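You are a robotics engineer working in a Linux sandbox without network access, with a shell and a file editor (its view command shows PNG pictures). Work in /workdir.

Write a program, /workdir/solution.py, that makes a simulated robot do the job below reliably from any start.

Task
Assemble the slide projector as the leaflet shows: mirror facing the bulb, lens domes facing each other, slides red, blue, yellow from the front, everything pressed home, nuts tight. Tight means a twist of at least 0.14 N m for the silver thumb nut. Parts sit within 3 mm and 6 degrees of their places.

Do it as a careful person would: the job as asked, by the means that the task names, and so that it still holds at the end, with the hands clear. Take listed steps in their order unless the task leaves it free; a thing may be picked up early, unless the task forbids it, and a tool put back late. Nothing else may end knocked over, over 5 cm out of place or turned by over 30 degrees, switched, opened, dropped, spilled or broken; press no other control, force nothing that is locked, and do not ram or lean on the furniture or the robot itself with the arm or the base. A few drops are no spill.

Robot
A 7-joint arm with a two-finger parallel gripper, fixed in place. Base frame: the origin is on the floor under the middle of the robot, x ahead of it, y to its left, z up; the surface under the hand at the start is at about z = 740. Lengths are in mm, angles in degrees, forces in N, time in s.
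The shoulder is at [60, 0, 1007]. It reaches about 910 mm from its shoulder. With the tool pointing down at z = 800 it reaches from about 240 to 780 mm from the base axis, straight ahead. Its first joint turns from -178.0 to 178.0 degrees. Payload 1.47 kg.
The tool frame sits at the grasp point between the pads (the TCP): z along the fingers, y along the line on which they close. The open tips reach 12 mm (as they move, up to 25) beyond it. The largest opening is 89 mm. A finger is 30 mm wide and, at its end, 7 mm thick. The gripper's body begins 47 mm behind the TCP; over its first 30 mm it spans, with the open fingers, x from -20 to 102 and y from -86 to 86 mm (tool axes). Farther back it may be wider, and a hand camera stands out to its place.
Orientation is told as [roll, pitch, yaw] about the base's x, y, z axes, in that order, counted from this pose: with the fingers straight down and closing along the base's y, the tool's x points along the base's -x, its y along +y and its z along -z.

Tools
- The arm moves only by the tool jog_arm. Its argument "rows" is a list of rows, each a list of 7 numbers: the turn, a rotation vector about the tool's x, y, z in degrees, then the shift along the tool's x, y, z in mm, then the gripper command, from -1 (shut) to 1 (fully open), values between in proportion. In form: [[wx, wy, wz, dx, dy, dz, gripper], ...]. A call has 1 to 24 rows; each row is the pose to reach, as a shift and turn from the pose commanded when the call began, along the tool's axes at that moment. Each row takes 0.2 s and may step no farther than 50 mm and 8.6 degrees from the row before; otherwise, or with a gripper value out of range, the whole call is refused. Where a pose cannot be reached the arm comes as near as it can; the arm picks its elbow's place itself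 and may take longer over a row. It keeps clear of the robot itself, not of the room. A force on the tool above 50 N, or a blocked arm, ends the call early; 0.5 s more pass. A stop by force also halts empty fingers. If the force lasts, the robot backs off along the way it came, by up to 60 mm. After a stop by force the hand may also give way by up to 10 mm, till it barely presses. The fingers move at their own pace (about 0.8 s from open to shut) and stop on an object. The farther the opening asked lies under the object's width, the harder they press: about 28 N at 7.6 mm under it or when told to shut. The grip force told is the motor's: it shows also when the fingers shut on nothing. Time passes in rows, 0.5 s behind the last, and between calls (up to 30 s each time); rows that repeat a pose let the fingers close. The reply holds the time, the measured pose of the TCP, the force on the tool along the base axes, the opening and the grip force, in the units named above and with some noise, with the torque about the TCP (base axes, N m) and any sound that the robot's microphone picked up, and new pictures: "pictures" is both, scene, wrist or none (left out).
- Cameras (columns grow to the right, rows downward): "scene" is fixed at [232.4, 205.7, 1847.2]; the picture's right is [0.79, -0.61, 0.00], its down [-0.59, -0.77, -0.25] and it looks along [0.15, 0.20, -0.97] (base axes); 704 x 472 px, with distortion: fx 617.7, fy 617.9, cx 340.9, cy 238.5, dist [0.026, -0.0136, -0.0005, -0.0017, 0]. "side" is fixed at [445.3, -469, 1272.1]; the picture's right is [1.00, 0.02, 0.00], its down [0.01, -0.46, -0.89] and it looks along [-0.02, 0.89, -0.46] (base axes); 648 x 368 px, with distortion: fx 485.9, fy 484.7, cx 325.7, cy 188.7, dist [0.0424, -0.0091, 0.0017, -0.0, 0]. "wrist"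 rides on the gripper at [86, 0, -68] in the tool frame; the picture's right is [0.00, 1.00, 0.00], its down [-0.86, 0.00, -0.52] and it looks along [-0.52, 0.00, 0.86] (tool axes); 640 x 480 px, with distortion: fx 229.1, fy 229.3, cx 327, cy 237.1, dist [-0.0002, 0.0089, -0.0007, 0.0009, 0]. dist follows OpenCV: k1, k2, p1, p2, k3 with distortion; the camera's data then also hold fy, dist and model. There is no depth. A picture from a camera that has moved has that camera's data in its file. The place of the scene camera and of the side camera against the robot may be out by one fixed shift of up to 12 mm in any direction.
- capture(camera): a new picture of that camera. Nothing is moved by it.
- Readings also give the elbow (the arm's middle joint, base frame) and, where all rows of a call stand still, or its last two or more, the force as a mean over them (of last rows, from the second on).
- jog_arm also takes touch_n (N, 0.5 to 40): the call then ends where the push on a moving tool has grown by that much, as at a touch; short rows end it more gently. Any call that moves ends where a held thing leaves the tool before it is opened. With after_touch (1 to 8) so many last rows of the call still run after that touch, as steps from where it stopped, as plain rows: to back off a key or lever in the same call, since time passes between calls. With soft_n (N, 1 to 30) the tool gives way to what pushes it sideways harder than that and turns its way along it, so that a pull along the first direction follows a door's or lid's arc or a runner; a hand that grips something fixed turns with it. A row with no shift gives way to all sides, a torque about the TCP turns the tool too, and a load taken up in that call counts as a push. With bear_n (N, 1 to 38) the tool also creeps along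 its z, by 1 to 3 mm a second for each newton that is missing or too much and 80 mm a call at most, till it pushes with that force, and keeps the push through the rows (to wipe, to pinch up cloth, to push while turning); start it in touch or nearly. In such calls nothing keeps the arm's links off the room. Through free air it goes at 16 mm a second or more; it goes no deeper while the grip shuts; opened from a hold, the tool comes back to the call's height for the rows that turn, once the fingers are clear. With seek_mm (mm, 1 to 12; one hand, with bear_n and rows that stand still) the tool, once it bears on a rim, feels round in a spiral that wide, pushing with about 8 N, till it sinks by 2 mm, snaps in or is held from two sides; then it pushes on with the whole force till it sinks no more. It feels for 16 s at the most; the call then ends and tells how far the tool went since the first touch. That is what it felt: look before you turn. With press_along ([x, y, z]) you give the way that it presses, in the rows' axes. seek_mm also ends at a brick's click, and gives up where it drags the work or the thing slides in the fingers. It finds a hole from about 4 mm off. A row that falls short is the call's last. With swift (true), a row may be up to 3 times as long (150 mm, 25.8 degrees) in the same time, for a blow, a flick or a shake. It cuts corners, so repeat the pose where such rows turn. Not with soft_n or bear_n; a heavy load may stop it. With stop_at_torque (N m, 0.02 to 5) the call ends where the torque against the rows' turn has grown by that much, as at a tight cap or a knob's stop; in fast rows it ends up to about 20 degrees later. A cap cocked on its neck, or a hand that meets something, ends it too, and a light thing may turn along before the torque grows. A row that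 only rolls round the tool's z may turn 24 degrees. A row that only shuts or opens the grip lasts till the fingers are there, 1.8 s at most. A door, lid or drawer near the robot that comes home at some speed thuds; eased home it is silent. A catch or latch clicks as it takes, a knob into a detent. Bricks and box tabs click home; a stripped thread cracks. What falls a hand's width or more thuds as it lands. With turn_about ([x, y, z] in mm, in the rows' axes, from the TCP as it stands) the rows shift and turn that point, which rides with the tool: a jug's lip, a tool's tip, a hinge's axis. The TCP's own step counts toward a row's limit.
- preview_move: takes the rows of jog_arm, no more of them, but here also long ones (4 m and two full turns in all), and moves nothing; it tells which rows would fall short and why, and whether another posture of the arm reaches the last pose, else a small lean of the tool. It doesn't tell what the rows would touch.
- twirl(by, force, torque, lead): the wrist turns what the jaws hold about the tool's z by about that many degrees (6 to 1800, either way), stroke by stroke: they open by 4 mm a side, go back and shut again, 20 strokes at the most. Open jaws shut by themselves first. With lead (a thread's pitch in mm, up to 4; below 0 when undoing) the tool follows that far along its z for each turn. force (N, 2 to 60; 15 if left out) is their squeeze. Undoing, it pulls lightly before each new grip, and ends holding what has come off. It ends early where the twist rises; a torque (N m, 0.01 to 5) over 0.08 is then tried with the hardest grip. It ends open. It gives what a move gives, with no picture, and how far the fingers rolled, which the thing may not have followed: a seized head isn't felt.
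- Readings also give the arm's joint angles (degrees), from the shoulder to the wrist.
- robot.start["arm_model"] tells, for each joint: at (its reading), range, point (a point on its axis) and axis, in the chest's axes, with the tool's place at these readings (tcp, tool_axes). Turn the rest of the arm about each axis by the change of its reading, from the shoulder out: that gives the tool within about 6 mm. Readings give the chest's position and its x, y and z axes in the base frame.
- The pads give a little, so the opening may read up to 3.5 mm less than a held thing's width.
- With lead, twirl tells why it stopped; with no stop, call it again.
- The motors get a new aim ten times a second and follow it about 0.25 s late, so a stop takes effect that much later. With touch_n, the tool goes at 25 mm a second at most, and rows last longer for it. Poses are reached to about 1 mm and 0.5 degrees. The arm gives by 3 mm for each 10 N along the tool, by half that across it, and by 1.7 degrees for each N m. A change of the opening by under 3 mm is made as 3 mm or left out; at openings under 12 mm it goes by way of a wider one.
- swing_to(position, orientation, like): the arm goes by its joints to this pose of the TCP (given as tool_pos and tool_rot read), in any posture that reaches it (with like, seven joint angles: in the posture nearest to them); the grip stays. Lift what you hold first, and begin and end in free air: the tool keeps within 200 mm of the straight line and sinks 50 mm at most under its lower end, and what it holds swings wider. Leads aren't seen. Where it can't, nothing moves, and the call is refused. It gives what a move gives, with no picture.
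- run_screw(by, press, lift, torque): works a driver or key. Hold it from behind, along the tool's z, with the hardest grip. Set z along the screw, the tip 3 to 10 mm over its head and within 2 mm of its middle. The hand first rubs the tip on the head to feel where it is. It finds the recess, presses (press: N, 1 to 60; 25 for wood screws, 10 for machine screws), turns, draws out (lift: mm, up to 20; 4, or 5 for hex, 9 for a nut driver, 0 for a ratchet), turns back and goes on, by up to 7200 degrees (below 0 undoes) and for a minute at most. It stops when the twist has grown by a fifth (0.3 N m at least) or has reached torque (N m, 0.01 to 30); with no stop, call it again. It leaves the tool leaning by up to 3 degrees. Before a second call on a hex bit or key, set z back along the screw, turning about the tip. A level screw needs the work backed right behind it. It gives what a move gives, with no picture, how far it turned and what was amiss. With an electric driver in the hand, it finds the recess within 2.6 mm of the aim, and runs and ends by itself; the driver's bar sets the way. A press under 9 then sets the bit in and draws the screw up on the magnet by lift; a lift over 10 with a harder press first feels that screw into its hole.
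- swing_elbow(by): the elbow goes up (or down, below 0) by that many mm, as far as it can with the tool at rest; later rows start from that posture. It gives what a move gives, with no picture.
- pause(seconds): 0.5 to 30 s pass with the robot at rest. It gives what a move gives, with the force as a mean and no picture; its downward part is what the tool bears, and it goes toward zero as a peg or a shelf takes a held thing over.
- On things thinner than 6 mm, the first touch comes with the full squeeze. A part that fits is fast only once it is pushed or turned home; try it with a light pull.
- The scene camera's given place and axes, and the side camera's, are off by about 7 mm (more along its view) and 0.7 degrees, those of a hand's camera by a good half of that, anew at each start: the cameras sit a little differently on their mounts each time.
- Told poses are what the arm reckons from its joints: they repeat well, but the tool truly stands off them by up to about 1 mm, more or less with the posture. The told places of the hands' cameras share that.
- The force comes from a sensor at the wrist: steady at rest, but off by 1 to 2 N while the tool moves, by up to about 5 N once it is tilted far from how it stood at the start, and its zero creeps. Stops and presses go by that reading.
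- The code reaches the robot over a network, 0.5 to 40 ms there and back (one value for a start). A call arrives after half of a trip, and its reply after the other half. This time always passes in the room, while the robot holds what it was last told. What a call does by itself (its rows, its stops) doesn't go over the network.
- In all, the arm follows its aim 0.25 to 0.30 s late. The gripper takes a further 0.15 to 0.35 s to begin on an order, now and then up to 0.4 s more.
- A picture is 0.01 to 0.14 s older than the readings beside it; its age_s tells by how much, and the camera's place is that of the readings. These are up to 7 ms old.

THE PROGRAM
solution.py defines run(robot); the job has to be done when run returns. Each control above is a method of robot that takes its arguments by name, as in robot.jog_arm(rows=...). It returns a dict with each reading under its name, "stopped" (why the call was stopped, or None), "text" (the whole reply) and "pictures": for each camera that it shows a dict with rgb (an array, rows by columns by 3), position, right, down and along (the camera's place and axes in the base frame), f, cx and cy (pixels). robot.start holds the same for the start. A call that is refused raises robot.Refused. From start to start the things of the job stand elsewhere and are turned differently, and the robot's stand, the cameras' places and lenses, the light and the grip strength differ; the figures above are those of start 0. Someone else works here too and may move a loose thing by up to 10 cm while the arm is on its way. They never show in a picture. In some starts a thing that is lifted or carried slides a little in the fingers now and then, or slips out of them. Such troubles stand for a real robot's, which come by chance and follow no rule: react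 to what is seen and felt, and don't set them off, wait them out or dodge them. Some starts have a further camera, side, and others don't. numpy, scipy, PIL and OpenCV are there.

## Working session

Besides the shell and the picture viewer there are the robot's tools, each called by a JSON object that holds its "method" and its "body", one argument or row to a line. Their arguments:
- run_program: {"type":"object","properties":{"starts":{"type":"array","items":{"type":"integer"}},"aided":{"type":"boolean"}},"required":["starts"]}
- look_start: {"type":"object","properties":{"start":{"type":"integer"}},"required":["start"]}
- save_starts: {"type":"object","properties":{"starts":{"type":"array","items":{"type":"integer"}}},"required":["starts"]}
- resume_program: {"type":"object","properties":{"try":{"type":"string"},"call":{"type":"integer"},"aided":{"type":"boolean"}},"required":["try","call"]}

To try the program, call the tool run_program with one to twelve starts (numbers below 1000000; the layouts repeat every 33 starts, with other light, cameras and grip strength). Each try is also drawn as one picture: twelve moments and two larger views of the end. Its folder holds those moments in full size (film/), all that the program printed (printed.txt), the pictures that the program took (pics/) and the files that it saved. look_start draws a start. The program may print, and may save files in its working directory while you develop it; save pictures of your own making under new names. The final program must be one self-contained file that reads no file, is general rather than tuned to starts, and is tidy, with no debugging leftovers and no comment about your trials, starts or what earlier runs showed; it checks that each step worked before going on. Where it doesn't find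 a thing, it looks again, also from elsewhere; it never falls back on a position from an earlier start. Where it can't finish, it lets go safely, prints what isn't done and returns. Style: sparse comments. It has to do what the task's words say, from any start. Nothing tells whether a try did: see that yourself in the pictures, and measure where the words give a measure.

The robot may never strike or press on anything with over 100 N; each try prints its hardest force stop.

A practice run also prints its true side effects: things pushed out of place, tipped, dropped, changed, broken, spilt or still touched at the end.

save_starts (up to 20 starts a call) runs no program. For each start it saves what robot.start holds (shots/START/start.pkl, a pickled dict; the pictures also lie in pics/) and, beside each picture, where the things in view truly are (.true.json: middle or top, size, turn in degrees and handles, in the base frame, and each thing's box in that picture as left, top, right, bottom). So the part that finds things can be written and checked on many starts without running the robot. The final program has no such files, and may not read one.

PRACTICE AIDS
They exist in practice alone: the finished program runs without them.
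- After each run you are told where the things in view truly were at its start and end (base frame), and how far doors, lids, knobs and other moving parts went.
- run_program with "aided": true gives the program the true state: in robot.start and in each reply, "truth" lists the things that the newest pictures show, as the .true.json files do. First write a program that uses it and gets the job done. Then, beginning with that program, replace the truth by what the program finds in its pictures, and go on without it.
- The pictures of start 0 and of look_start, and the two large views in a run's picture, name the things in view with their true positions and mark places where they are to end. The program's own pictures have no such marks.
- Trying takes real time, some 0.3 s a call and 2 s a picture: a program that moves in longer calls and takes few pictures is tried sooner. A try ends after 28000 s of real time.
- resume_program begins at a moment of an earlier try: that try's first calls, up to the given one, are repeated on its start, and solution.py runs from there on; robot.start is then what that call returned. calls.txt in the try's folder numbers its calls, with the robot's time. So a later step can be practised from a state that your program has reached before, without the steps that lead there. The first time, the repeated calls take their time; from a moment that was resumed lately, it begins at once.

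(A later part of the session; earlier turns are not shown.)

View /tmp/x.png

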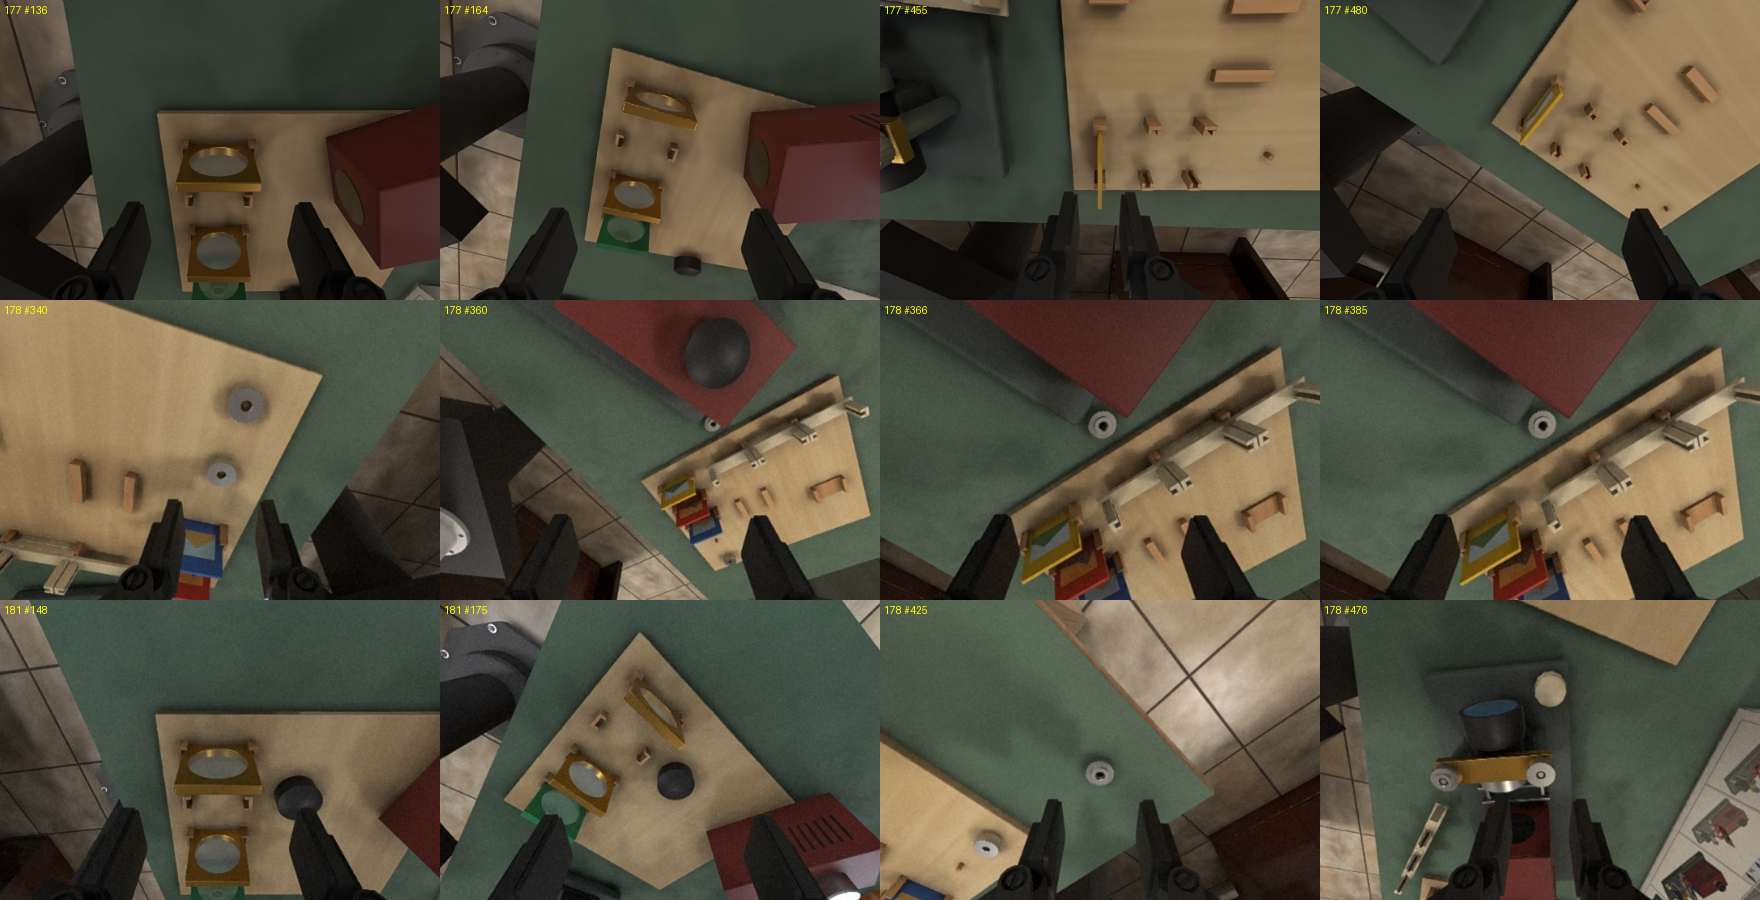

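{"method": "run_program", "body": {
  "starts": [186,187,188,189,190,208]
}}

```text
start 186: the program ran to its end; ended at 976 s after 398 calls; force stops 0; side effects: none; picture: runs/039_start186/film.png
truly, at the start (base frame, mm): projector bed middle [363.0, 416.0, 788.0], turned -29.0 degrees; black-framed mirror middle [29.0, 650.0, 779.0], turned -50.0 degrees; condenser lens middle [-1.0, 686.0, 779.0], turned -50.0 degrees; condenser lens middle [64.0, 610.0, 779.0], turned -50.0 degrees; green heat filter middle [94.0, 574.0, 779.0], turned -50.0 degrees; red lamp house middle [189.0, 776.0, 797.0], turned -119.0 degrees; cream slide carrier middle [571.0, 311.0, 770.0], turned -45.0 degrees; red glass slide middle [500.0, 192.0, 774.0], turned -45.0 degrees; blue glass slide middle [528.0, 163.0, 774.0], turned -45.0 degrees; yellow glass slide middle [472.0, 220.0, 774.0], turned -45.0 degrees; black lens barrel middle [697.0, 358.0, 765.0], turned -57.0 degrees; brass strap middle [599.0, 205.0, 761.0], turned -45.0 degrees; projector bulb middle [125.0, 539.0, 780.0], turned -50.0 degrees; black chimney cowl middle [304.0, 674.0, 756.0], turned -107.0 degrees; cream tilt knob middle [722.0, 164.0, 758.0], turned -27.0 degrees; silver thumb nut middle [570.0, 113.0, 755.0], turned -45.0 degrees
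truly, at the end (base frame, mm): projector bed middle [363.0, 416.0, 788.0], turned -29.0 degrees; black-framed mirror middle [241.0, 484.0, 796.0], turned -29.0 degrees; condenser lens middle [305.0, 448.0, 796.0], turned -29.0 degrees; condenser lens middle [349.0, 423.0, 796.0], turned 151.0 degrees; green heat filter middle [327.0, 436.0, 796.0], turned 151.0 degrees; red lamp house middle [296.0, 453.0, 808.0], turned -29.0 degrees; cream slide carrier middle [387.0, 403.0, 781.0], turned -29.0 degrees; red glass slide middle [359.0, 352.0, 802.0], turned -29.0 degrees; blue glass slide middle [387.0, 403.0, 802.0], turned -29.0 degrees; yellow glass slide middle [415.0, 454.0, 802.0], turned -29.0 degrees; black lens barrel middle [452.0, 366.0, 795.0], turned -29.0 degrees; brass strap middle [445.0, 371.0, 821.0], turned -29.0 degrees; projector bulb middle [272.0, 466.0, 797.0], turned -73.0 degrees; black chimney cowl middle [272.0, 467.0, 856.0], turned -131.0 degrees; cream tilt knob middle [461.0, 305.0, 773.0], turned -74.0 degrees; silver thumb nut middle [463.0, 403.0, 831.0], turned -79.0 degrees
The projector is assembled.

start 187: the program ran to its end; ended at 1006 s after 385 calls; force stops 0; side effects: none; picture: runs/039_start187/film.png
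truly, at the start (base frame, mm): projector bed middle [445.0, 395.0, 788.0], turned 29.0 degrees; black-framed mirror middle [81.0, 604.0, 779.0], turned -57.0 degrees; condenser lens middle [55.0, 643.0, 779.0], turned -57.0 degrees; condenser lens middle [110.0, 559.0, 779.0], turned -57.0 degrees; green heat filter middle [136.0, 520.0, 779.0], turned -57.0 degrees; red lamp house middle [237.0, 784.0, 794.0], turned 39.0 degrees; cream slide carrier middle [619.0, 274.0, 770.0], turned -49.0 degrees; red glass slide middle [539.0, 159.0, 774.0], turned -49.0 degrees; blue glass slide middle [565.0, 129.0, 774.0], turned -49.0 degrees; yellow glass slide middle [513.0, 189.0, 774.0], turned -49.0 degrees; black lens barrel middle [716.0, 257.0, 774.0], turned -180.0 degrees; brass strap middle [639.0, 166.0, 761.0], turned -49.0 degrees; projector bulb middle [162.0, 481.0, 780.0], turned -57.0 degrees; black chimney cowl middle [213.0, 494.0, 759.0], turned -153.0 degrees; cream tilt knob middle [774.0, 215.0, 758.0], turned -150.0 degrees; silver thumb nut middle [604.0, 76.0, 755.0], turned -49.0 degrees
truly, at the end (base frame, mm): projector bed middle [445.0, 395.0, 788.0], turned 29.0 degrees; black-framed mirror middle [323.0, 327.0, 796.0], turned 29.0 degrees; condenser lens middle [387.0, 363.0, 796.0], turned 29.0 degrees; condenser lens middle [431.0, 387.0, 796.0], turned -151.0 degrees; green heat filter middle [409.0, 375.0, 796.0], turned -151.0 degrees; red lamp house middle [378.0, 358.0, 808.0], turned 30.0 degrees; cream slide carrier middle [469.0, 409.0, 781.0], turned 29.0 degrees; red glass slide middle [497.0, 359.0, 802.0], turned 29.0 degrees; blue glass slide middle [469.0, 410.0, 802.0], turned 29.0 degrees; yellow glass slide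 middle [441.0, 460.0, 802.0], turned 29.0 degrees; black lens barrel middle [533.0, 445.0, 796.0], turned 29.0 degrees; brass strap middle [527.0, 441.0, 821.0], turned 29.0 degrees; projector bulb middle [354.0, 344.0, 797.0], turned -89.0 degrees; black chimney cowl middle [354.0, 344.0, 856.0], turned -149.0 degrees; cream tilt knob middle [591.0, 421.0, 773.0], turned -26.0 degrees; silver thumb nut middle [508.0, 474.0, 831.0], turned -81.0 degrees
The projector is assembled.

start 188: the program ran to its end; ended at 1032 s after 393 calls; force stops 0; side effects: none; picture: runs/039_start188/film.png
truly, at the start (base frame, mm): projector bed middle [429.0, 324.0, 788.0], turned -153.0 degrees; black-framed mirror middle [35.0, 587.0, 779.0], turned -51.0 degrees; condenser lens middle [5.0, 623.0, 779.0], turned -51.0 degrees; condenser lens middle [69.0, 546.0, 779.0], turned -51.0 degrees; green heat filter middle [99.0, 510.0, 779.0], turned -51.0 degrees; red lamp house middle [121.0, 710.0, 797.0], turned 112.0 degrees; cream slide carrier middle [704.0, 282.0, 761.0], turned -123.0 degrees; red glass slide middle [502.0, 120.0, 774.0], turned -45.0 degrees; blue glass slide middle [530.0, 92.0, 774.0], turned -45.0 degrees; yellow glass slide middle [474.0, 148.0, 774.0], turned -45.0 degrees; black lens barrel middle [697.0, 177.0, 774.0], turned -46.0 degrees; brass strap middle [601.0, 134.0, 761.0], turned -45.0 degrees; projector bulb middle [129.0, 473.0, 780.0], turned -51.0 degrees; black chimney cowl middle [303.0, 625.0, 756.0], turned -145.0 degrees; cream tilt knob middle [618.0, 65.0, 758.0], turned 57.0 degrees; silver thumb nut middle [570.0, 29.0, 755.0], turned -2.0 degrees
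truly, at the end (base frame, mm): projector bed middle [429.0, 324.0, 788.0], turned -153.0 degrees; black-framed mirror middle [554.0, 386.0, 796.0], turned -154.0 degrees; condenser lens middle [488.0, 353.0, 796.0], turned -153.0 degrees; condenser lens middle [444.0, 331.0, 796.0], turned 27.0 degrees; green heat filter middle [466.0, 342.0, 796.0], turned -153.0 degrees; red lamp house middle [497.0, 358.0, 808.0], turned -153.0 degrees; cream slide carrier middle [405.0, 311.0, 781.0], turned -153.0 degrees; red glass slide middle [379.0, 362.0, 802.0], turned 27.0 degrees; blue glass slide middle [405.0, 311.0, 802.0], turned 27.0 degrees; yellow glass slide middle [430.0, 259.0, 802.0], turned 27.0 degrees; black lens barrel middle [338.0, 278.0, 795.0], turned -153.0 degrees; brass strap middle [345.0, 281.0, 821.0], turned 27.0 degrees; projector bulb middle [522.0, 370.0, 797.0], turned -94.0 degrees; black chimney cowl middle [522.0, 371.0, 856.0], turned 170.0 degrees; cream tilt knob middle [282.0, 305.0, 773.0], turned 128.0 degrees; silver thumb nut middle [362.0, 248.0, 831.0], turned -35.0 degrees
The projector is assembled.

start 189: the program ran to its end; ended at 1023 s after 401 calls; force stops 0; side effects: none; picture: runs/039_start189/film.png
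truly, at the start (base frame, mm): projector bed middle [432.0, 490.0, 788.0], turned -98.0 degrees; black-framed mirror middle [71.0, 667.0, 779.0], turned -35.0 degrees; condenser lens middle [32.0, 694.0, 779.0], turned -35.0 degrees; condenser lens middle [114.0, 636.0, 779.0], turned -35.0 degrees; green heat filter middle [152.0, 609.0, 779.0], turned -35.0 degrees; red lamp house middle [129.0, 816.0, 797.0], turned 172.0 degrees; cream slide carrier middle [598.0, 338.0, 770.0], turned -46.0 degrees; red glass slide middle [525.0, 219.0, 774.0], turned -46.0 degrees; blue glass slide middle [553.0, 190.0, 774.0], turned -46.0 degrees; yellow glass slide middle [497.0, 248.0, 774.0], turned -46.0 degrees; black lens barrel middle [751.0, 383.0, 765.0], turned 154.0 degrees; brass strap middle [624.0, 231.0, 761.0], turned -46.0 degrees; projector bulb middle [191.0, 582.0, 780.0], turned -35.0 degrees; black chimney cowl middle [256.0, 678.0, 759.0], turned 107.0 degrees; cream tilt knob middle [770.0, 271.0, 758.0], turned -72.0 degrees; silver thumb nut middle [594.0, 140.0, 755.0], turned -46.0 degrees
truly, at the end (base frame, mm): projector bed middle [432.0, 490.0, 788.0], turned -98.0 degrees; black-framed mirror middle [451.0, 628.0, 796.0], turned -98.0 degrees; condenser lens middle [441.0, 556.0, 796.0], turned -98.0 degrees; condenser lens middle [434.0, 506.0, 796.0], turned 82.0 degrees; green heat filter middle [437.0, 531.0, 796.0], turned -98.0 degrees; red lamp house middle [441.0, 565.0, 808.0], turned -98.0 degrees; cream slide carrier middle [428.0, 462.0, 781.0], turned 82.0 degrees; red glass slide middle [371.0, 470.0, 802.0], turned -98.0 degrees; blue glass slide middle [428.0, 462.0, 802.0], turned -98.0 degrees; yellow glass slide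 middle [486.0, 455.0, 802.0], turned -98.0 degrees; black lens barrel middle [418.0, 389.0, 795.0], turned -98.0 degrees; brass strap middle [420.0, 397.0, 821.0], turned -97.0 degrees; projector bulb middle [446.0, 593.0, 797.0], turned -113.0 degrees; black chimney cowl middle [445.0, 593.0, 856.0], turned 34.0 degrees; cream tilt knob middle [364.0, 358.0, 773.0], turned -55.0 degrees; silver thumb nut middle [456.0, 392.0, 831.0], turned -38.0 degrees
The projector is assembled.

start 190: the program ran to its end; ended at 982 s after 376 calls; force stops 0; side effects: none; picture: runs/039_start190/film.png
truly, at the start (base frame, mm): projector bed middle [373.0, 301.0, 788.0], turned 97.0 degrees; black-framed mirror middle [56.0, 494.0, 779.0], turned -46.0 degrees; condenser lens middle [23.0, 527.0, 779.0], turned -46.0 degrees; condenser lens middle [93.0, 456.0, 779.0], turned -46.0 degrees; green heat filter middle [126.0, 422.0, 779.0], turned -46.0 degrees; red lamp house middle [199.0, 683.0, 796.0], turned 74.0 degrees; cream slide carrier middle [608.0, 147.0, 770.0], turned 134.0 degrees; red glass slide middle [512.0, 57.0, 774.0], turned -47.0 degrees; blue glass slide middle [539.0, 27.0, 774.0], turned -47.0 degrees; yellow glass slide middle [485.0, 86.0, 774.0], turned -47.0 degrees; black lens barrel middle [710.0, 106.0, 774.0], turned -48.0 degrees; brass strap middle [612.0, 67.0, 761.0], turned -47.0 degrees; projector bulb middle [159.0, 389.0, 780.0], turned -46.0 degrees; black chimney cowl middle [323.0, 547.0, 757.0], turned -135.0 degrees; cream tilt knob middle [676.0, -56.0, 754.0], turned -131.0 degrees; silver thumb nut middle [577.0, -40.0, 755.0], turned 47.0 degrees
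truly, at the end (base frame, mm): projector bed middle [373.0, 300.0, 788.0], turned 97.0 degrees; black-framed mirror middle [391.0, 162.0, 796.0], turned 97.0 degrees; condenser lens middle [381.0, 235.0, 796.0], turned 97.0 degrees; condenser lens middle [375.0, 285.0, 796.0], turned -83.0 degrees; green heat filter middle [378.0, 260.0, 796.0], turned -83.0 degrees; red lamp house middle [383.0, 225.0, 808.0], turned 98.0 degrees; cream slide carrier middle [369.0, 329.0, 781.0], turned -83.0 degrees; red glass slide middle [427.0, 336.0, 802.0], turned -83.0 degrees; blue glass slide middle [369.0, 329.0, 802.0], turned -83.0 degrees; yellow glass slide middle [312.0, 321.0, 802.0], turned -83.0 degrees; black lens barrel middle [360.0, 401.0, 796.0], turned 97.0 degrees; brass strap middle [361.0, 394.0, 821.0], turned -83.0 degrees; projector bulb middle [386.0, 197.0, 797.0], turned -99.0 degrees; black chimney cowl middle [386.0, 197.0, 856.0], turned -152.0 degrees; cream tilt knob middle [403.0, 446.0, 773.0], turned -101.0 degrees; silver thumb nut middle [324.0, 389.0, 831.0], turned -173.0 degrees
The projector is assembled.

start 208: the program ran to its end; ended at 1000 s after 390 calls; force stops 0; side effects: none; picture: runs/039_start208/film.png
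truly, at the start (base frame, mm): projector bed middle [483.0, 406.0, 788.0], turned 165.0 degrees; black-framed mirror middle [161.0, 607.0, 779.0], turned -36.0 degrees; condenser lens middle [123.0, 635.0, 779.0], turned -36.0 degrees; condenser lens middle [204.0, 575.0, 779.0], turned -36.0 degrees; green heat filter middle [241.0, 548.0, 779.0], turned -36.0 degrees; red lamp house middle [210.0, 765.0, 797.0], turned 135.0 degrees; cream slide carrier middle [675.0, 276.0, 770.0], turned -43.0 degrees; red glass slide middle [609.0, 153.0, 774.0], turned -43.0 degrees; blue glass slide middle [638.0, 126.0, 774.0], turned -43.0 degrees; yellow glass slide middle [579.0, 180.0, 774.0], turned -43.0 degrees; black lens barrel middle [853.0, 256.0, 770.0], turned 82.0 degrees; brass strap middle [707.0, 171.0, 761.0], turned -43.0 degrees; projector bulb middle [279.0, 520.0, 780.0], turned -36.0 degrees; black chimney cowl middle [313.0, 672.0, 759.0], turned -173.0 degrees; cream tilt knob middle [805.0, 111.0, 758.0], turned -148.0 degrees; silver thumb nut middle [681.0, 61.0, 755.0], turned 96.0 degrees
truly, at the end (base frame, mm): projector bed middle [483.0, 406.0, 788.0], turned 165.0 degrees; black-framed mirror middle [618.0, 370.0, 796.0], turned 165.0 degrees; condenser lens middle [547.0, 389.0, 796.0], turned 165.0 degrees; condenser lens middle [499.0, 402.0, 796.0], turned -15.0 degrees; green heat filter middle [523.0, 395.0, 796.0], turned 165.0 degrees; red lamp house middle [557.0, 385.0, 808.0], turned 165.0 degrees; cream slide carrier middle [456.0, 413.0, 781.0], turned -15.0 degrees; red glass slide middle [471.0, 469.0, 802.0], turned -15.0 degrees; blue glass slide middle [456.0, 414.0, 802.0], turned -15.0 degrees; yellow glass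 slide middle [441.0, 358.0, 802.0], turned -15.0 degrees; black lens barrel middle [385.0, 432.0, 795.0], turned 165.0 degrees; brass strap middle [392.0, 431.0, 821.0], turned -15.0 degrees; projector bulb middle [584.0, 379.0, 797.0], turned -104.0 degrees; black chimney cowl middle [584.0, 378.0, 856.0], turned 64.0 degrees; cream tilt knob middle [361.0, 489.0, 773.0], turned -119.0 degrees; silver thumb nut middle [383.0, 394.0, 831.0], turned -147.0 degrees
The projector is assembled.
```

{"method": "run_program", "body": {
  "starts": [191,192,194,195,196,197]
}}

```text
start 191: the program ran to its end; ended at 981 s after 395 calls; force stops 0; side effects: none; picture: runs/040_start191/film.png
truly, at the start (base frame, mm): projector bed middle [327.0, 437.0, 788.0], turned 96.0 degrees; black-framed mirror middle [-2.0, 659.0, 779.0], turned -42.0 degrees; condenser lens middle [-37.0, 690.0, 779.0], turned -42.0 degrees; condenser lens middle [38.0, 624.0, 779.0], turned -42.0 degrees; green heat filter middle [73.0, 593.0, 779.0], turned -42.0 degrees; red lamp house middle [74.0, 813.0, 797.0], turned -168.0 degrees; cream slide carrier middle [512.0, 315.0, 770.0], turned -44.0 degrees; red glass slide middle [444.0, 193.0, 774.0], turned -44.0 degrees; blue glass slide middle [473.0, 166.0, 774.0], turned -44.0 degrees; yellow glass slide middle [415.0, 221.0, 774.0], turned -44.0 degrees; black lens barrel middle [596.0, 303.0, 774.0], turned 128.0 degrees; brass strap middle [543.0, 210.0, 761.0], turned -44.0 degrees; projector bulb middle [103.0, 535.0, 761.0], turned 81.0 degrees; black chimney cowl middle [206.0, 642.0, 759.0], turned 104.0 degrees; cream tilt knob middle [455.0, 85.0, 749.0], turned -92.0 degrees; silver thumb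 nut middle [517.0, 117.0, 755.0], turned -44.0 degrees
truly, at the end (base frame, mm): projector bed middle [327.0, 437.0, 788.0], turned 96.0 degrees; black-framed mirror middle [342.0, 299.0, 796.0], turned 96.0 degrees; condenser lens middle [334.0, 371.0, 796.0], turned 96.0 degrees; condenser lens middle [328.0, 421.0, 796.0], turned -83.0 degrees; green heat filter middle [331.0, 397.0, 796.0], turned -84.0 degrees; red lamp house middle [335.0, 361.0, 808.0], turned 96.0 degrees; cream slide carrier middle [323.0, 465.0, 781.0], turned 96.0 degrees; red glass slide middle [382.0, 472.0, 802.0], turned -84.0 degrees; blue glass slide middle [323.0, 465.0, 802.0], turned -84.0 degrees; yellow glass slide middle [265.0, 458.0, 802.0], turned -84.0 degrees; black lens barrel middle [315.0, 538.0, 796.0], turned 96.0 degrees; brass strap middle [317.0, 530.0, 821.0], turned -84.0 degrees; projector bulb middle [338.0, 334.0, 797.0], turned 99.0 degrees; black chimney cowl middle [339.0, 333.0, 856.0], turned 120.0 degrees; cream tilt knob middle [360.0, 582.0, 773.0], turned -75.0 degrees; silver thumb nut middle [279.0, 526.0, 831.0], turned 34.0 degrees
The projector is assembled.

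start 192: the program ran to its end; ended at 1014 s after 402 calls; force stops 0; side effects: none; picture: runs/040_start192/film.png
truly, at the start (base frame, mm): projector bed middle [422.0, 448.0, 788.0], turned -135.0 degrees; black-framed mirror middle [55.0, 634.0, 779.0], turned -46.0 degrees; condenser lens middle [23.0, 668.0, 779.0], turned -46.0 degrees; condenser lens middle [92.0, 596.0, 779.0], turned -46.0 degrees; green heat filter middle [124.0, 562.0, 779.0], turned -46.0 degrees; red lamp house middle [184.0, 826.0, 795.0], turned 105.0 degrees; cream slide carrier middle [563.0, 301.0, 770.0], turned -43.0 degrees; red glass slide middle [498.0, 178.0, 774.0], turned -43.0 degrees; blue glass slide middle [527.0, 151.0, 774.0], turned -43.0 degrees; yellow glass slide middle [468.0, 205.0, 774.0], turned -43.0 degrees; black lens barrel middle [713.0, 348.0, 765.0], turned 148.0 degrees; brass strap middle [596.0, 196.0, 761.0], turned -43.0 degrees; projector bulb middle [156.0, 528.0, 780.0], turned -46.0 degrees; black chimney cowl middle [102.0, 683.0, 759.0], turned -112.0 degrees; cream tilt knob middle [750.0, 163.0, 754.0], turned -159.0 degrees; silver thumb nut middle [571.0, 103.0, 755.0], turned -43.0 degrees
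truly, at the end (base frame, mm): projector bed middle [422.0, 448.0, 788.0], turned -135.0 degrees; black-framed mirror middle [521.0, 546.0, 796.0], turned -135.0 degrees; condenser lens middle [469.0, 495.0, 796.0], turned -135.0 degrees; condenser lens middle [434.0, 460.0, 796.0], turned 45.0 degrees; green heat filter middle [451.0, 477.0, 796.0], turned -135.0 degrees; red lamp house middle [475.0, 503.0, 808.0], turned -135.0 degrees; cream slide carrier middle [402.0, 429.0, 781.0], turned 45.0 degrees; red glass slide middle [362.0, 469.0, 802.0], turned 45.0 degrees; blue glass slide middle [403.0, 428.0, 802.0], turned 45.0 degrees; yellow glass slide middle [443.0, 387.0, 802.0], turned 45.0 degrees; black lens barrel middle [350.0, 377.0, 795.0], turned -135.0 degrees; brass strap middle [355.0, 383.0, 821.0], turned 45.0 degrees; projector bulb middle [496.0, 522.0, 797.0], turned -82.0 degrees; black chimney cowl middle [495.0, 522.0, 856.0], turned -110.0 degrees; cream tilt knob middle [288.0, 385.0, 773.0], turned -128.0 degrees; silver thumb nut middle [381.0, 356.0, 831.0], turned 9.0 degrees
The projector is assembled.

start 194: the program ran to its end; ended at 1032 s after 413 calls; force stops 0; side effects: none; picture: runs/040_start194/film.png
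truly, at the start (base frame, mm): projector bed middle [452.0, 367.0, 788.0], turned -43.0 degrees; black-framed mirror middle [78.0, 546.0, 779.0], turned -43.0 degrees; condenser lens middle [44.0, 579.0, 779.0], turned -43.0 degrees; condenser lens middle [117.0, 510.0, 779.0], turned -43.0 degrees; green heat filter middle [151.0, 478.0, 779.0], turned -43.0 degrees; red lamp house middle [128.0, 671.0, 797.0], turned -1.0 degrees; cream slide carrier middle [608.0, 205.0, 770.0], turned -45.0 degrees; red glass slide middle [537.0, 85.0, 774.0], turned -45.0 degrees; blue glass slide middle [566.0, 57.0, 774.0], turned -45.0 degrees; yellow glass slide middle [509.0, 113.0, 774.0], turned -45.0 degrees; black lens barrel middle [783.0, 197.0, 769.0], turned 34.0 degrees; brass strap middle [636.0, 99.0, 761.0], turned -45.0 degrees; projector bulb middle [185.0, 446.0, 780.0], turned -43.0 degrees; black chimney cowl middle [336.0, 615.0, 758.0], turned -104.0 degrees; cream tilt knob middle [777.0, 35.0, 749.0], turned 42.0 degrees; silver thumb nut middle [608.0, 7.0, 755.0], turned -45.0 degrees
truly, at the end (base frame, mm): projector bed middle [452.0, 367.0, 788.0], turned -43.0 degrees; black-framed mirror middle [349.0, 462.0, 796.0], turned -43.0 degrees; condenser lens middle [403.0, 412.0, 796.0], turned -43.0 degrees; condenser lens middle [440.0, 377.0, 796.0], turned 137.0 degrees; green heat filter middle [421.0, 395.0, 796.0], turned -43.0 degrees; red lamp house middle [395.0, 418.0, 808.0], turned -43.0 degrees; cream slide carrier middle [472.0, 347.0, 781.0], turned -43.0 degrees; red glass slide middle [433.0, 305.0, 802.0], turned -43.0 degrees; blue glass slide middle [472.0, 347.0, 802.0], turned -43.0 degrees; yellow glass slide middle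 [511.0, 390.0, 802.0], turned -43.0 degrees; black lens barrel middle [527.0, 297.0, 795.0], turned -43.0 degrees; brass strap middle [521.0, 304.0, 821.0], turned -43.0 degrees; projector bulb middle [375.0, 437.0, 797.0], turned -90.0 degrees; black chimney cowl middle [374.0, 437.0, 856.0], turned -105.0 degrees; cream tilt knob middle [521.0, 236.0, 773.0], turned 144.0 degrees; silver thumb nut middle [546.0, 330.0, 831.0], turned 5.0 degrees
The projector is assembled.

start 195: the program ran to its end; ended at 1036 s after 397 calls; force stops 0; side effects: none; picture: runs/040_start195/film.png
truly, at the start (base frame, mm): projector bed middle [395.0, 300.0, 788.0], turned 28.0 degrees; black-framed mirror middle [56.0, 495.0, 779.0], turned -34.0 degrees; condenser lens middle [17.0, 521.0, 779.0], turned -34.0 degrees; condenser lens middle [100.0, 466.0, 779.0], turned -34.0 degrees; green heat filter middle [139.0, 439.0, 779.0], turned -34.0 degrees; red lamp house middle [224.0, 673.0, 795.0], turned 104.0 degrees; cream slide carrier middle [661.0, 251.0, 761.0], turned -125.0 degrees; red glass slide middle [493.0, 44.0, 774.0], turned -44.0 degrees; blue glass slide middle [522.0, 16.0, 774.0], turned -44.0 degrees; yellow glass slide middle [465.0, 72.0, 774.0], turned -44.0 degrees; black lens barrel middle [688.0, 103.0, 774.0], turned -45.0 degrees; brass strap middle [592.0, 59.0, 761.0], turned -44.0 degrees; projector bulb middle [262.0, 412.0, 752.0], turned 169.0 degrees; black chimney cowl middle [108.0, 560.0, 759.0], turned 57.0 degrees; cream tilt knob middle [721.0, -13.0, 749.0], turned 161.0 degrees; silver thumb nut middle [565.0, -33.0, 755.0], turned -44.0 degrees
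truly, at the end (base frame, mm): projector bed middle [395.0, 300.0, 788.0], turned 28.0 degrees; black-framed mirror middle [273.0, 235.0, 796.0], turned 28.0 degrees; condenser lens middle [337.0, 269.0, 796.0], turned 28.0 degrees; condenser lens middle [382.0, 292.0, 796.0], turned -152.0 degrees; green heat filter middle [359.0, 281.0, 796.0], turned -152.0 degrees; red lamp house middle [328.0, 263.0, 808.0], turned 28.0 degrees; cream slide carrier middle [420.0, 313.0, 781.0], turned -152.0 degrees; red glass slide middle [447.0, 261.0, 802.0], turned 28.0 degrees; blue glass slide middle [420.0, 314.0, 802.0], turned 28.0 degrees; yellow glass slide middle [393.0, 365.0, 802.0], turned 28.0 degrees; black lens barrel middle [486.0, 348.0, 795.0], turned 28.0 degrees; brass strap middle [479.0, 344.0, 821.0], turned 28.0 degrees; projector bulb middle [304.0, 251.0, 797.0], turned 111.0 degrees; black chimney cowl middle [303.0, 250.0, 856.0], turned 9.0 degrees; cream tilt knob middle [542.0, 322.0, 773.0], turned -161.0 degrees; silver thumb nut middle [461.0, 376.0, 831.0], turned 16.0 degrees
The projector is assembled.

start 196: the program ran to its end; ended at 1027 s after 406 calls; force stops 0; side effects: none; picture: runs/040_start196/film.png
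truly, at the start (base frame, mm): projector bed middle [442.0, 349.0, 788.0], turned -157.0 degrees; black-framed mirror middle [102.0, 545.0, 779.0], turned -54.0 degrees; condenser lens middle [75.0, 583.0, 779.0], turned -54.0 degrees; condenser lens middle [133.0, 502.0, 779.0], turned -54.0 degrees; green heat filter middle [161.0, 463.0, 779.0], turned -54.0 degrees; red lamp house middle [231.0, 726.0, 795.0], turned -68.0 degrees; cream slide carrier middle [671.0, 243.0, 770.0], turned -88.0 degrees; red glass slide middle [546.0, 74.0, 774.0], turned -42.0 degrees; blue glass slide middle [576.0, 48.0, 774.0], turned -42.0 degrees; yellow glass slide middle [516.0, 101.0, 774.0], turned -42.0 degrees; black lens barrel middle [738.0, 142.0, 774.0], turned -42.0 degrees; brass strap middle [644.0, 94.0, 761.0], turned -42.0 degrees; projector bulb middle [220.0, 394.0, 752.0], turned -59.0 degrees; black chimney cowl middle [278.0, 497.0, 759.0], turned -128.0 degrees; cream tilt knob middle [790.0, 57.0, 755.0], turned -124.0 degrees; silver thumb nut middle [621.0, 1.0, 755.0], turned -42.0 degrees
truly, at the end (base frame, mm): projector bed middle [442.0, 349.0, 788.0], turned -157.0 degrees; black-framed mirror middle [570.0, 403.0, 796.0], turned -157.0 degrees; condenser lens middle [503.0, 375.0, 796.0], turned -157.0 degrees; condenser lens middle [457.0, 355.0, 796.0], turned 23.0 degrees; green heat filter middle [480.0, 365.0, 796.0], turned -157.0 degrees; red lamp house middle [511.0, 378.0, 808.0], turned -158.0 degrees; cream slide carrier middle [416.0, 338.0, 781.0], turned -157.0 degrees; red glass slide middle [394.0, 391.0, 802.0], turned 23.0 degrees; blue glass slide middle [417.0, 338.0, 802.0], turned 23.0 degrees; yellow glass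 slide middle [439.0, 285.0, 802.0], turned 23.0 degrees; black lens barrel middle [348.0, 310.0, 796.0], turned -157.0 degrees; brass strap middle [355.0, 314.0, 821.0], turned 23.0 degrees; projector bulb middle [538.0, 389.0, 797.0], turned -94.0 degrees; black chimney cowl middle [537.0, 388.0, 856.0], turned 150.0 degrees; cream tilt knob middle [294.0, 340.0, 773.0], turned -98.0 degrees; silver thumb nut middle [369.0, 278.0, 831.0], turned 47.0 degrees
The projector is assembled.

start 197: the program ran to its end; ended at 1040 s after 396 calls; force stops 0; side effects: none; picture: runs/040_start197/film.png
truly, at the start (base frame, mm): projector bed middle [299.0, 374.0, 788.0], turned 8.0 degrees; black-framed mirror middle [-33.0, 558.0, 779.0], turned -46.0 degrees; condenser lens middle [-66.0, 592.0, 779.0], turned -46.0 degrees; condenser lens middle [3.0, 520.0, 779.0], turned -46.0 degrees; green heat filter middle [36.0, 486.0, 779.0], turned -46.0 degrees; red lamp house middle [25.0, 686.0, 797.0], turned -145.0 degrees; cream slide carrier middle [515.0, 242.0, 770.0], turned -53.0 degrees; red glass slide middle [428.0, 133.0, 774.0], turned -53.0 degrees; blue glass slide middle [452.0, 101.0, 774.0], turned -53.0 degrees; yellow glass slide middle [404.0, 165.0, 774.0], turned -53.0 degrees; black lens barrel middle [686.0, 282.0, 764.0], turned -8.0 degrees; brass strap middle [528.0, 134.0, 761.0], turned -53.0 degrees; projector bulb middle [68.0, 452.0, 780.0], turned -46.0 degrees; black chimney cowl middle [109.0, 549.0, 759.0], turned -156.0 degrees; cream tilt knob middle [564.0, 24.0, 758.0], turned -14.0 degrees; silver thumb nut middle [480.0, 33.0, 755.0], turned 70.0 degrees
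truly, at the end (base frame, mm): projector bed middle [299.0, 374.0, 788.0], turned 8.0 degrees; black-framed mirror middle [161.0, 354.0, 796.0], turned 8.0 degrees; condenser lens middle [233.0, 365.0, 796.0], turned 8.0 degrees; condenser lens middle [283.0, 372.0, 796.0], turned -171.0 degrees; green heat filter middle [258.0, 368.0, 796.0], turned -172.0 degrees; red lamp house middle [224.0, 363.0, 808.0], turned 8.0 degrees; cream slide carrier middle [327.0, 378.0, 781.0], turned 8.0 degrees; red glass slide middle [335.0, 320.0, 802.0], turned 8.0 degrees; blue glass slide middle [326.0, 378.0, 802.0], turned 8.0 degrees; yellow glass slide middle [318.0, 435.0, 802.0], turned 8.0 degrees; black lens barrel middle [400.0, 388.0, 795.0], turned 8.0 degrees; brass strap middle [392.0, 387.0, 821.0], turned 8.0 degrees; projector bulb middle [196.0, 359.0, 797.0], turned -69.0 degrees; black chimney cowl middle [196.0, 359.0, 856.0], turned 140.0 degrees; cream tilt knob middle [444.0, 345.0, 773.0], turned 79.0 degrees; silver thumb nut middle [387.0, 424.0, 831.0], turned 51.0 degrees
The projector is assembled.
```

```bash
cd /workdir && cmp solution.py /tmp/final_c.py && echo same; wc -l solution.py; ls; ls tries 2>/dev/null | tail -30; cat /tmp/p.py
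```

```text
same
2213 solution.py
dev
pics
runs
shots
solution.py
src
src_v16
start0
exec(open('/workdir/dev/base.py').read())
V,W=kept('037_start174/k001_survey.pkl'); rel=inv(V[0].told)@V[0].tool
beds={176:(444,553),177:(485,314),178:(341,397),179:(413,467),180:(443,396),181:(311,354),182:(414,361),183:(356,343),184:(486,307),185:(421,440)}
for s,b in beds.items():
    fs=sorted(glob.glob(f'runs/038_start{s}/pics/*_wrist.json'))[10:]; o=[]
    for f in fs:
        p=json.load(open(f)); p['rgb']=None; T=View(p,Camera()).told@rel
        o.append(f"{int(os.path.basename(f)[:3])}:{T[0,3]:.0f},{T[1,3]:.0f},{T[2,3]:.0f}")
    print(s,len(fs),' '.join(o) if s in (177,178,181,184) else '')
```

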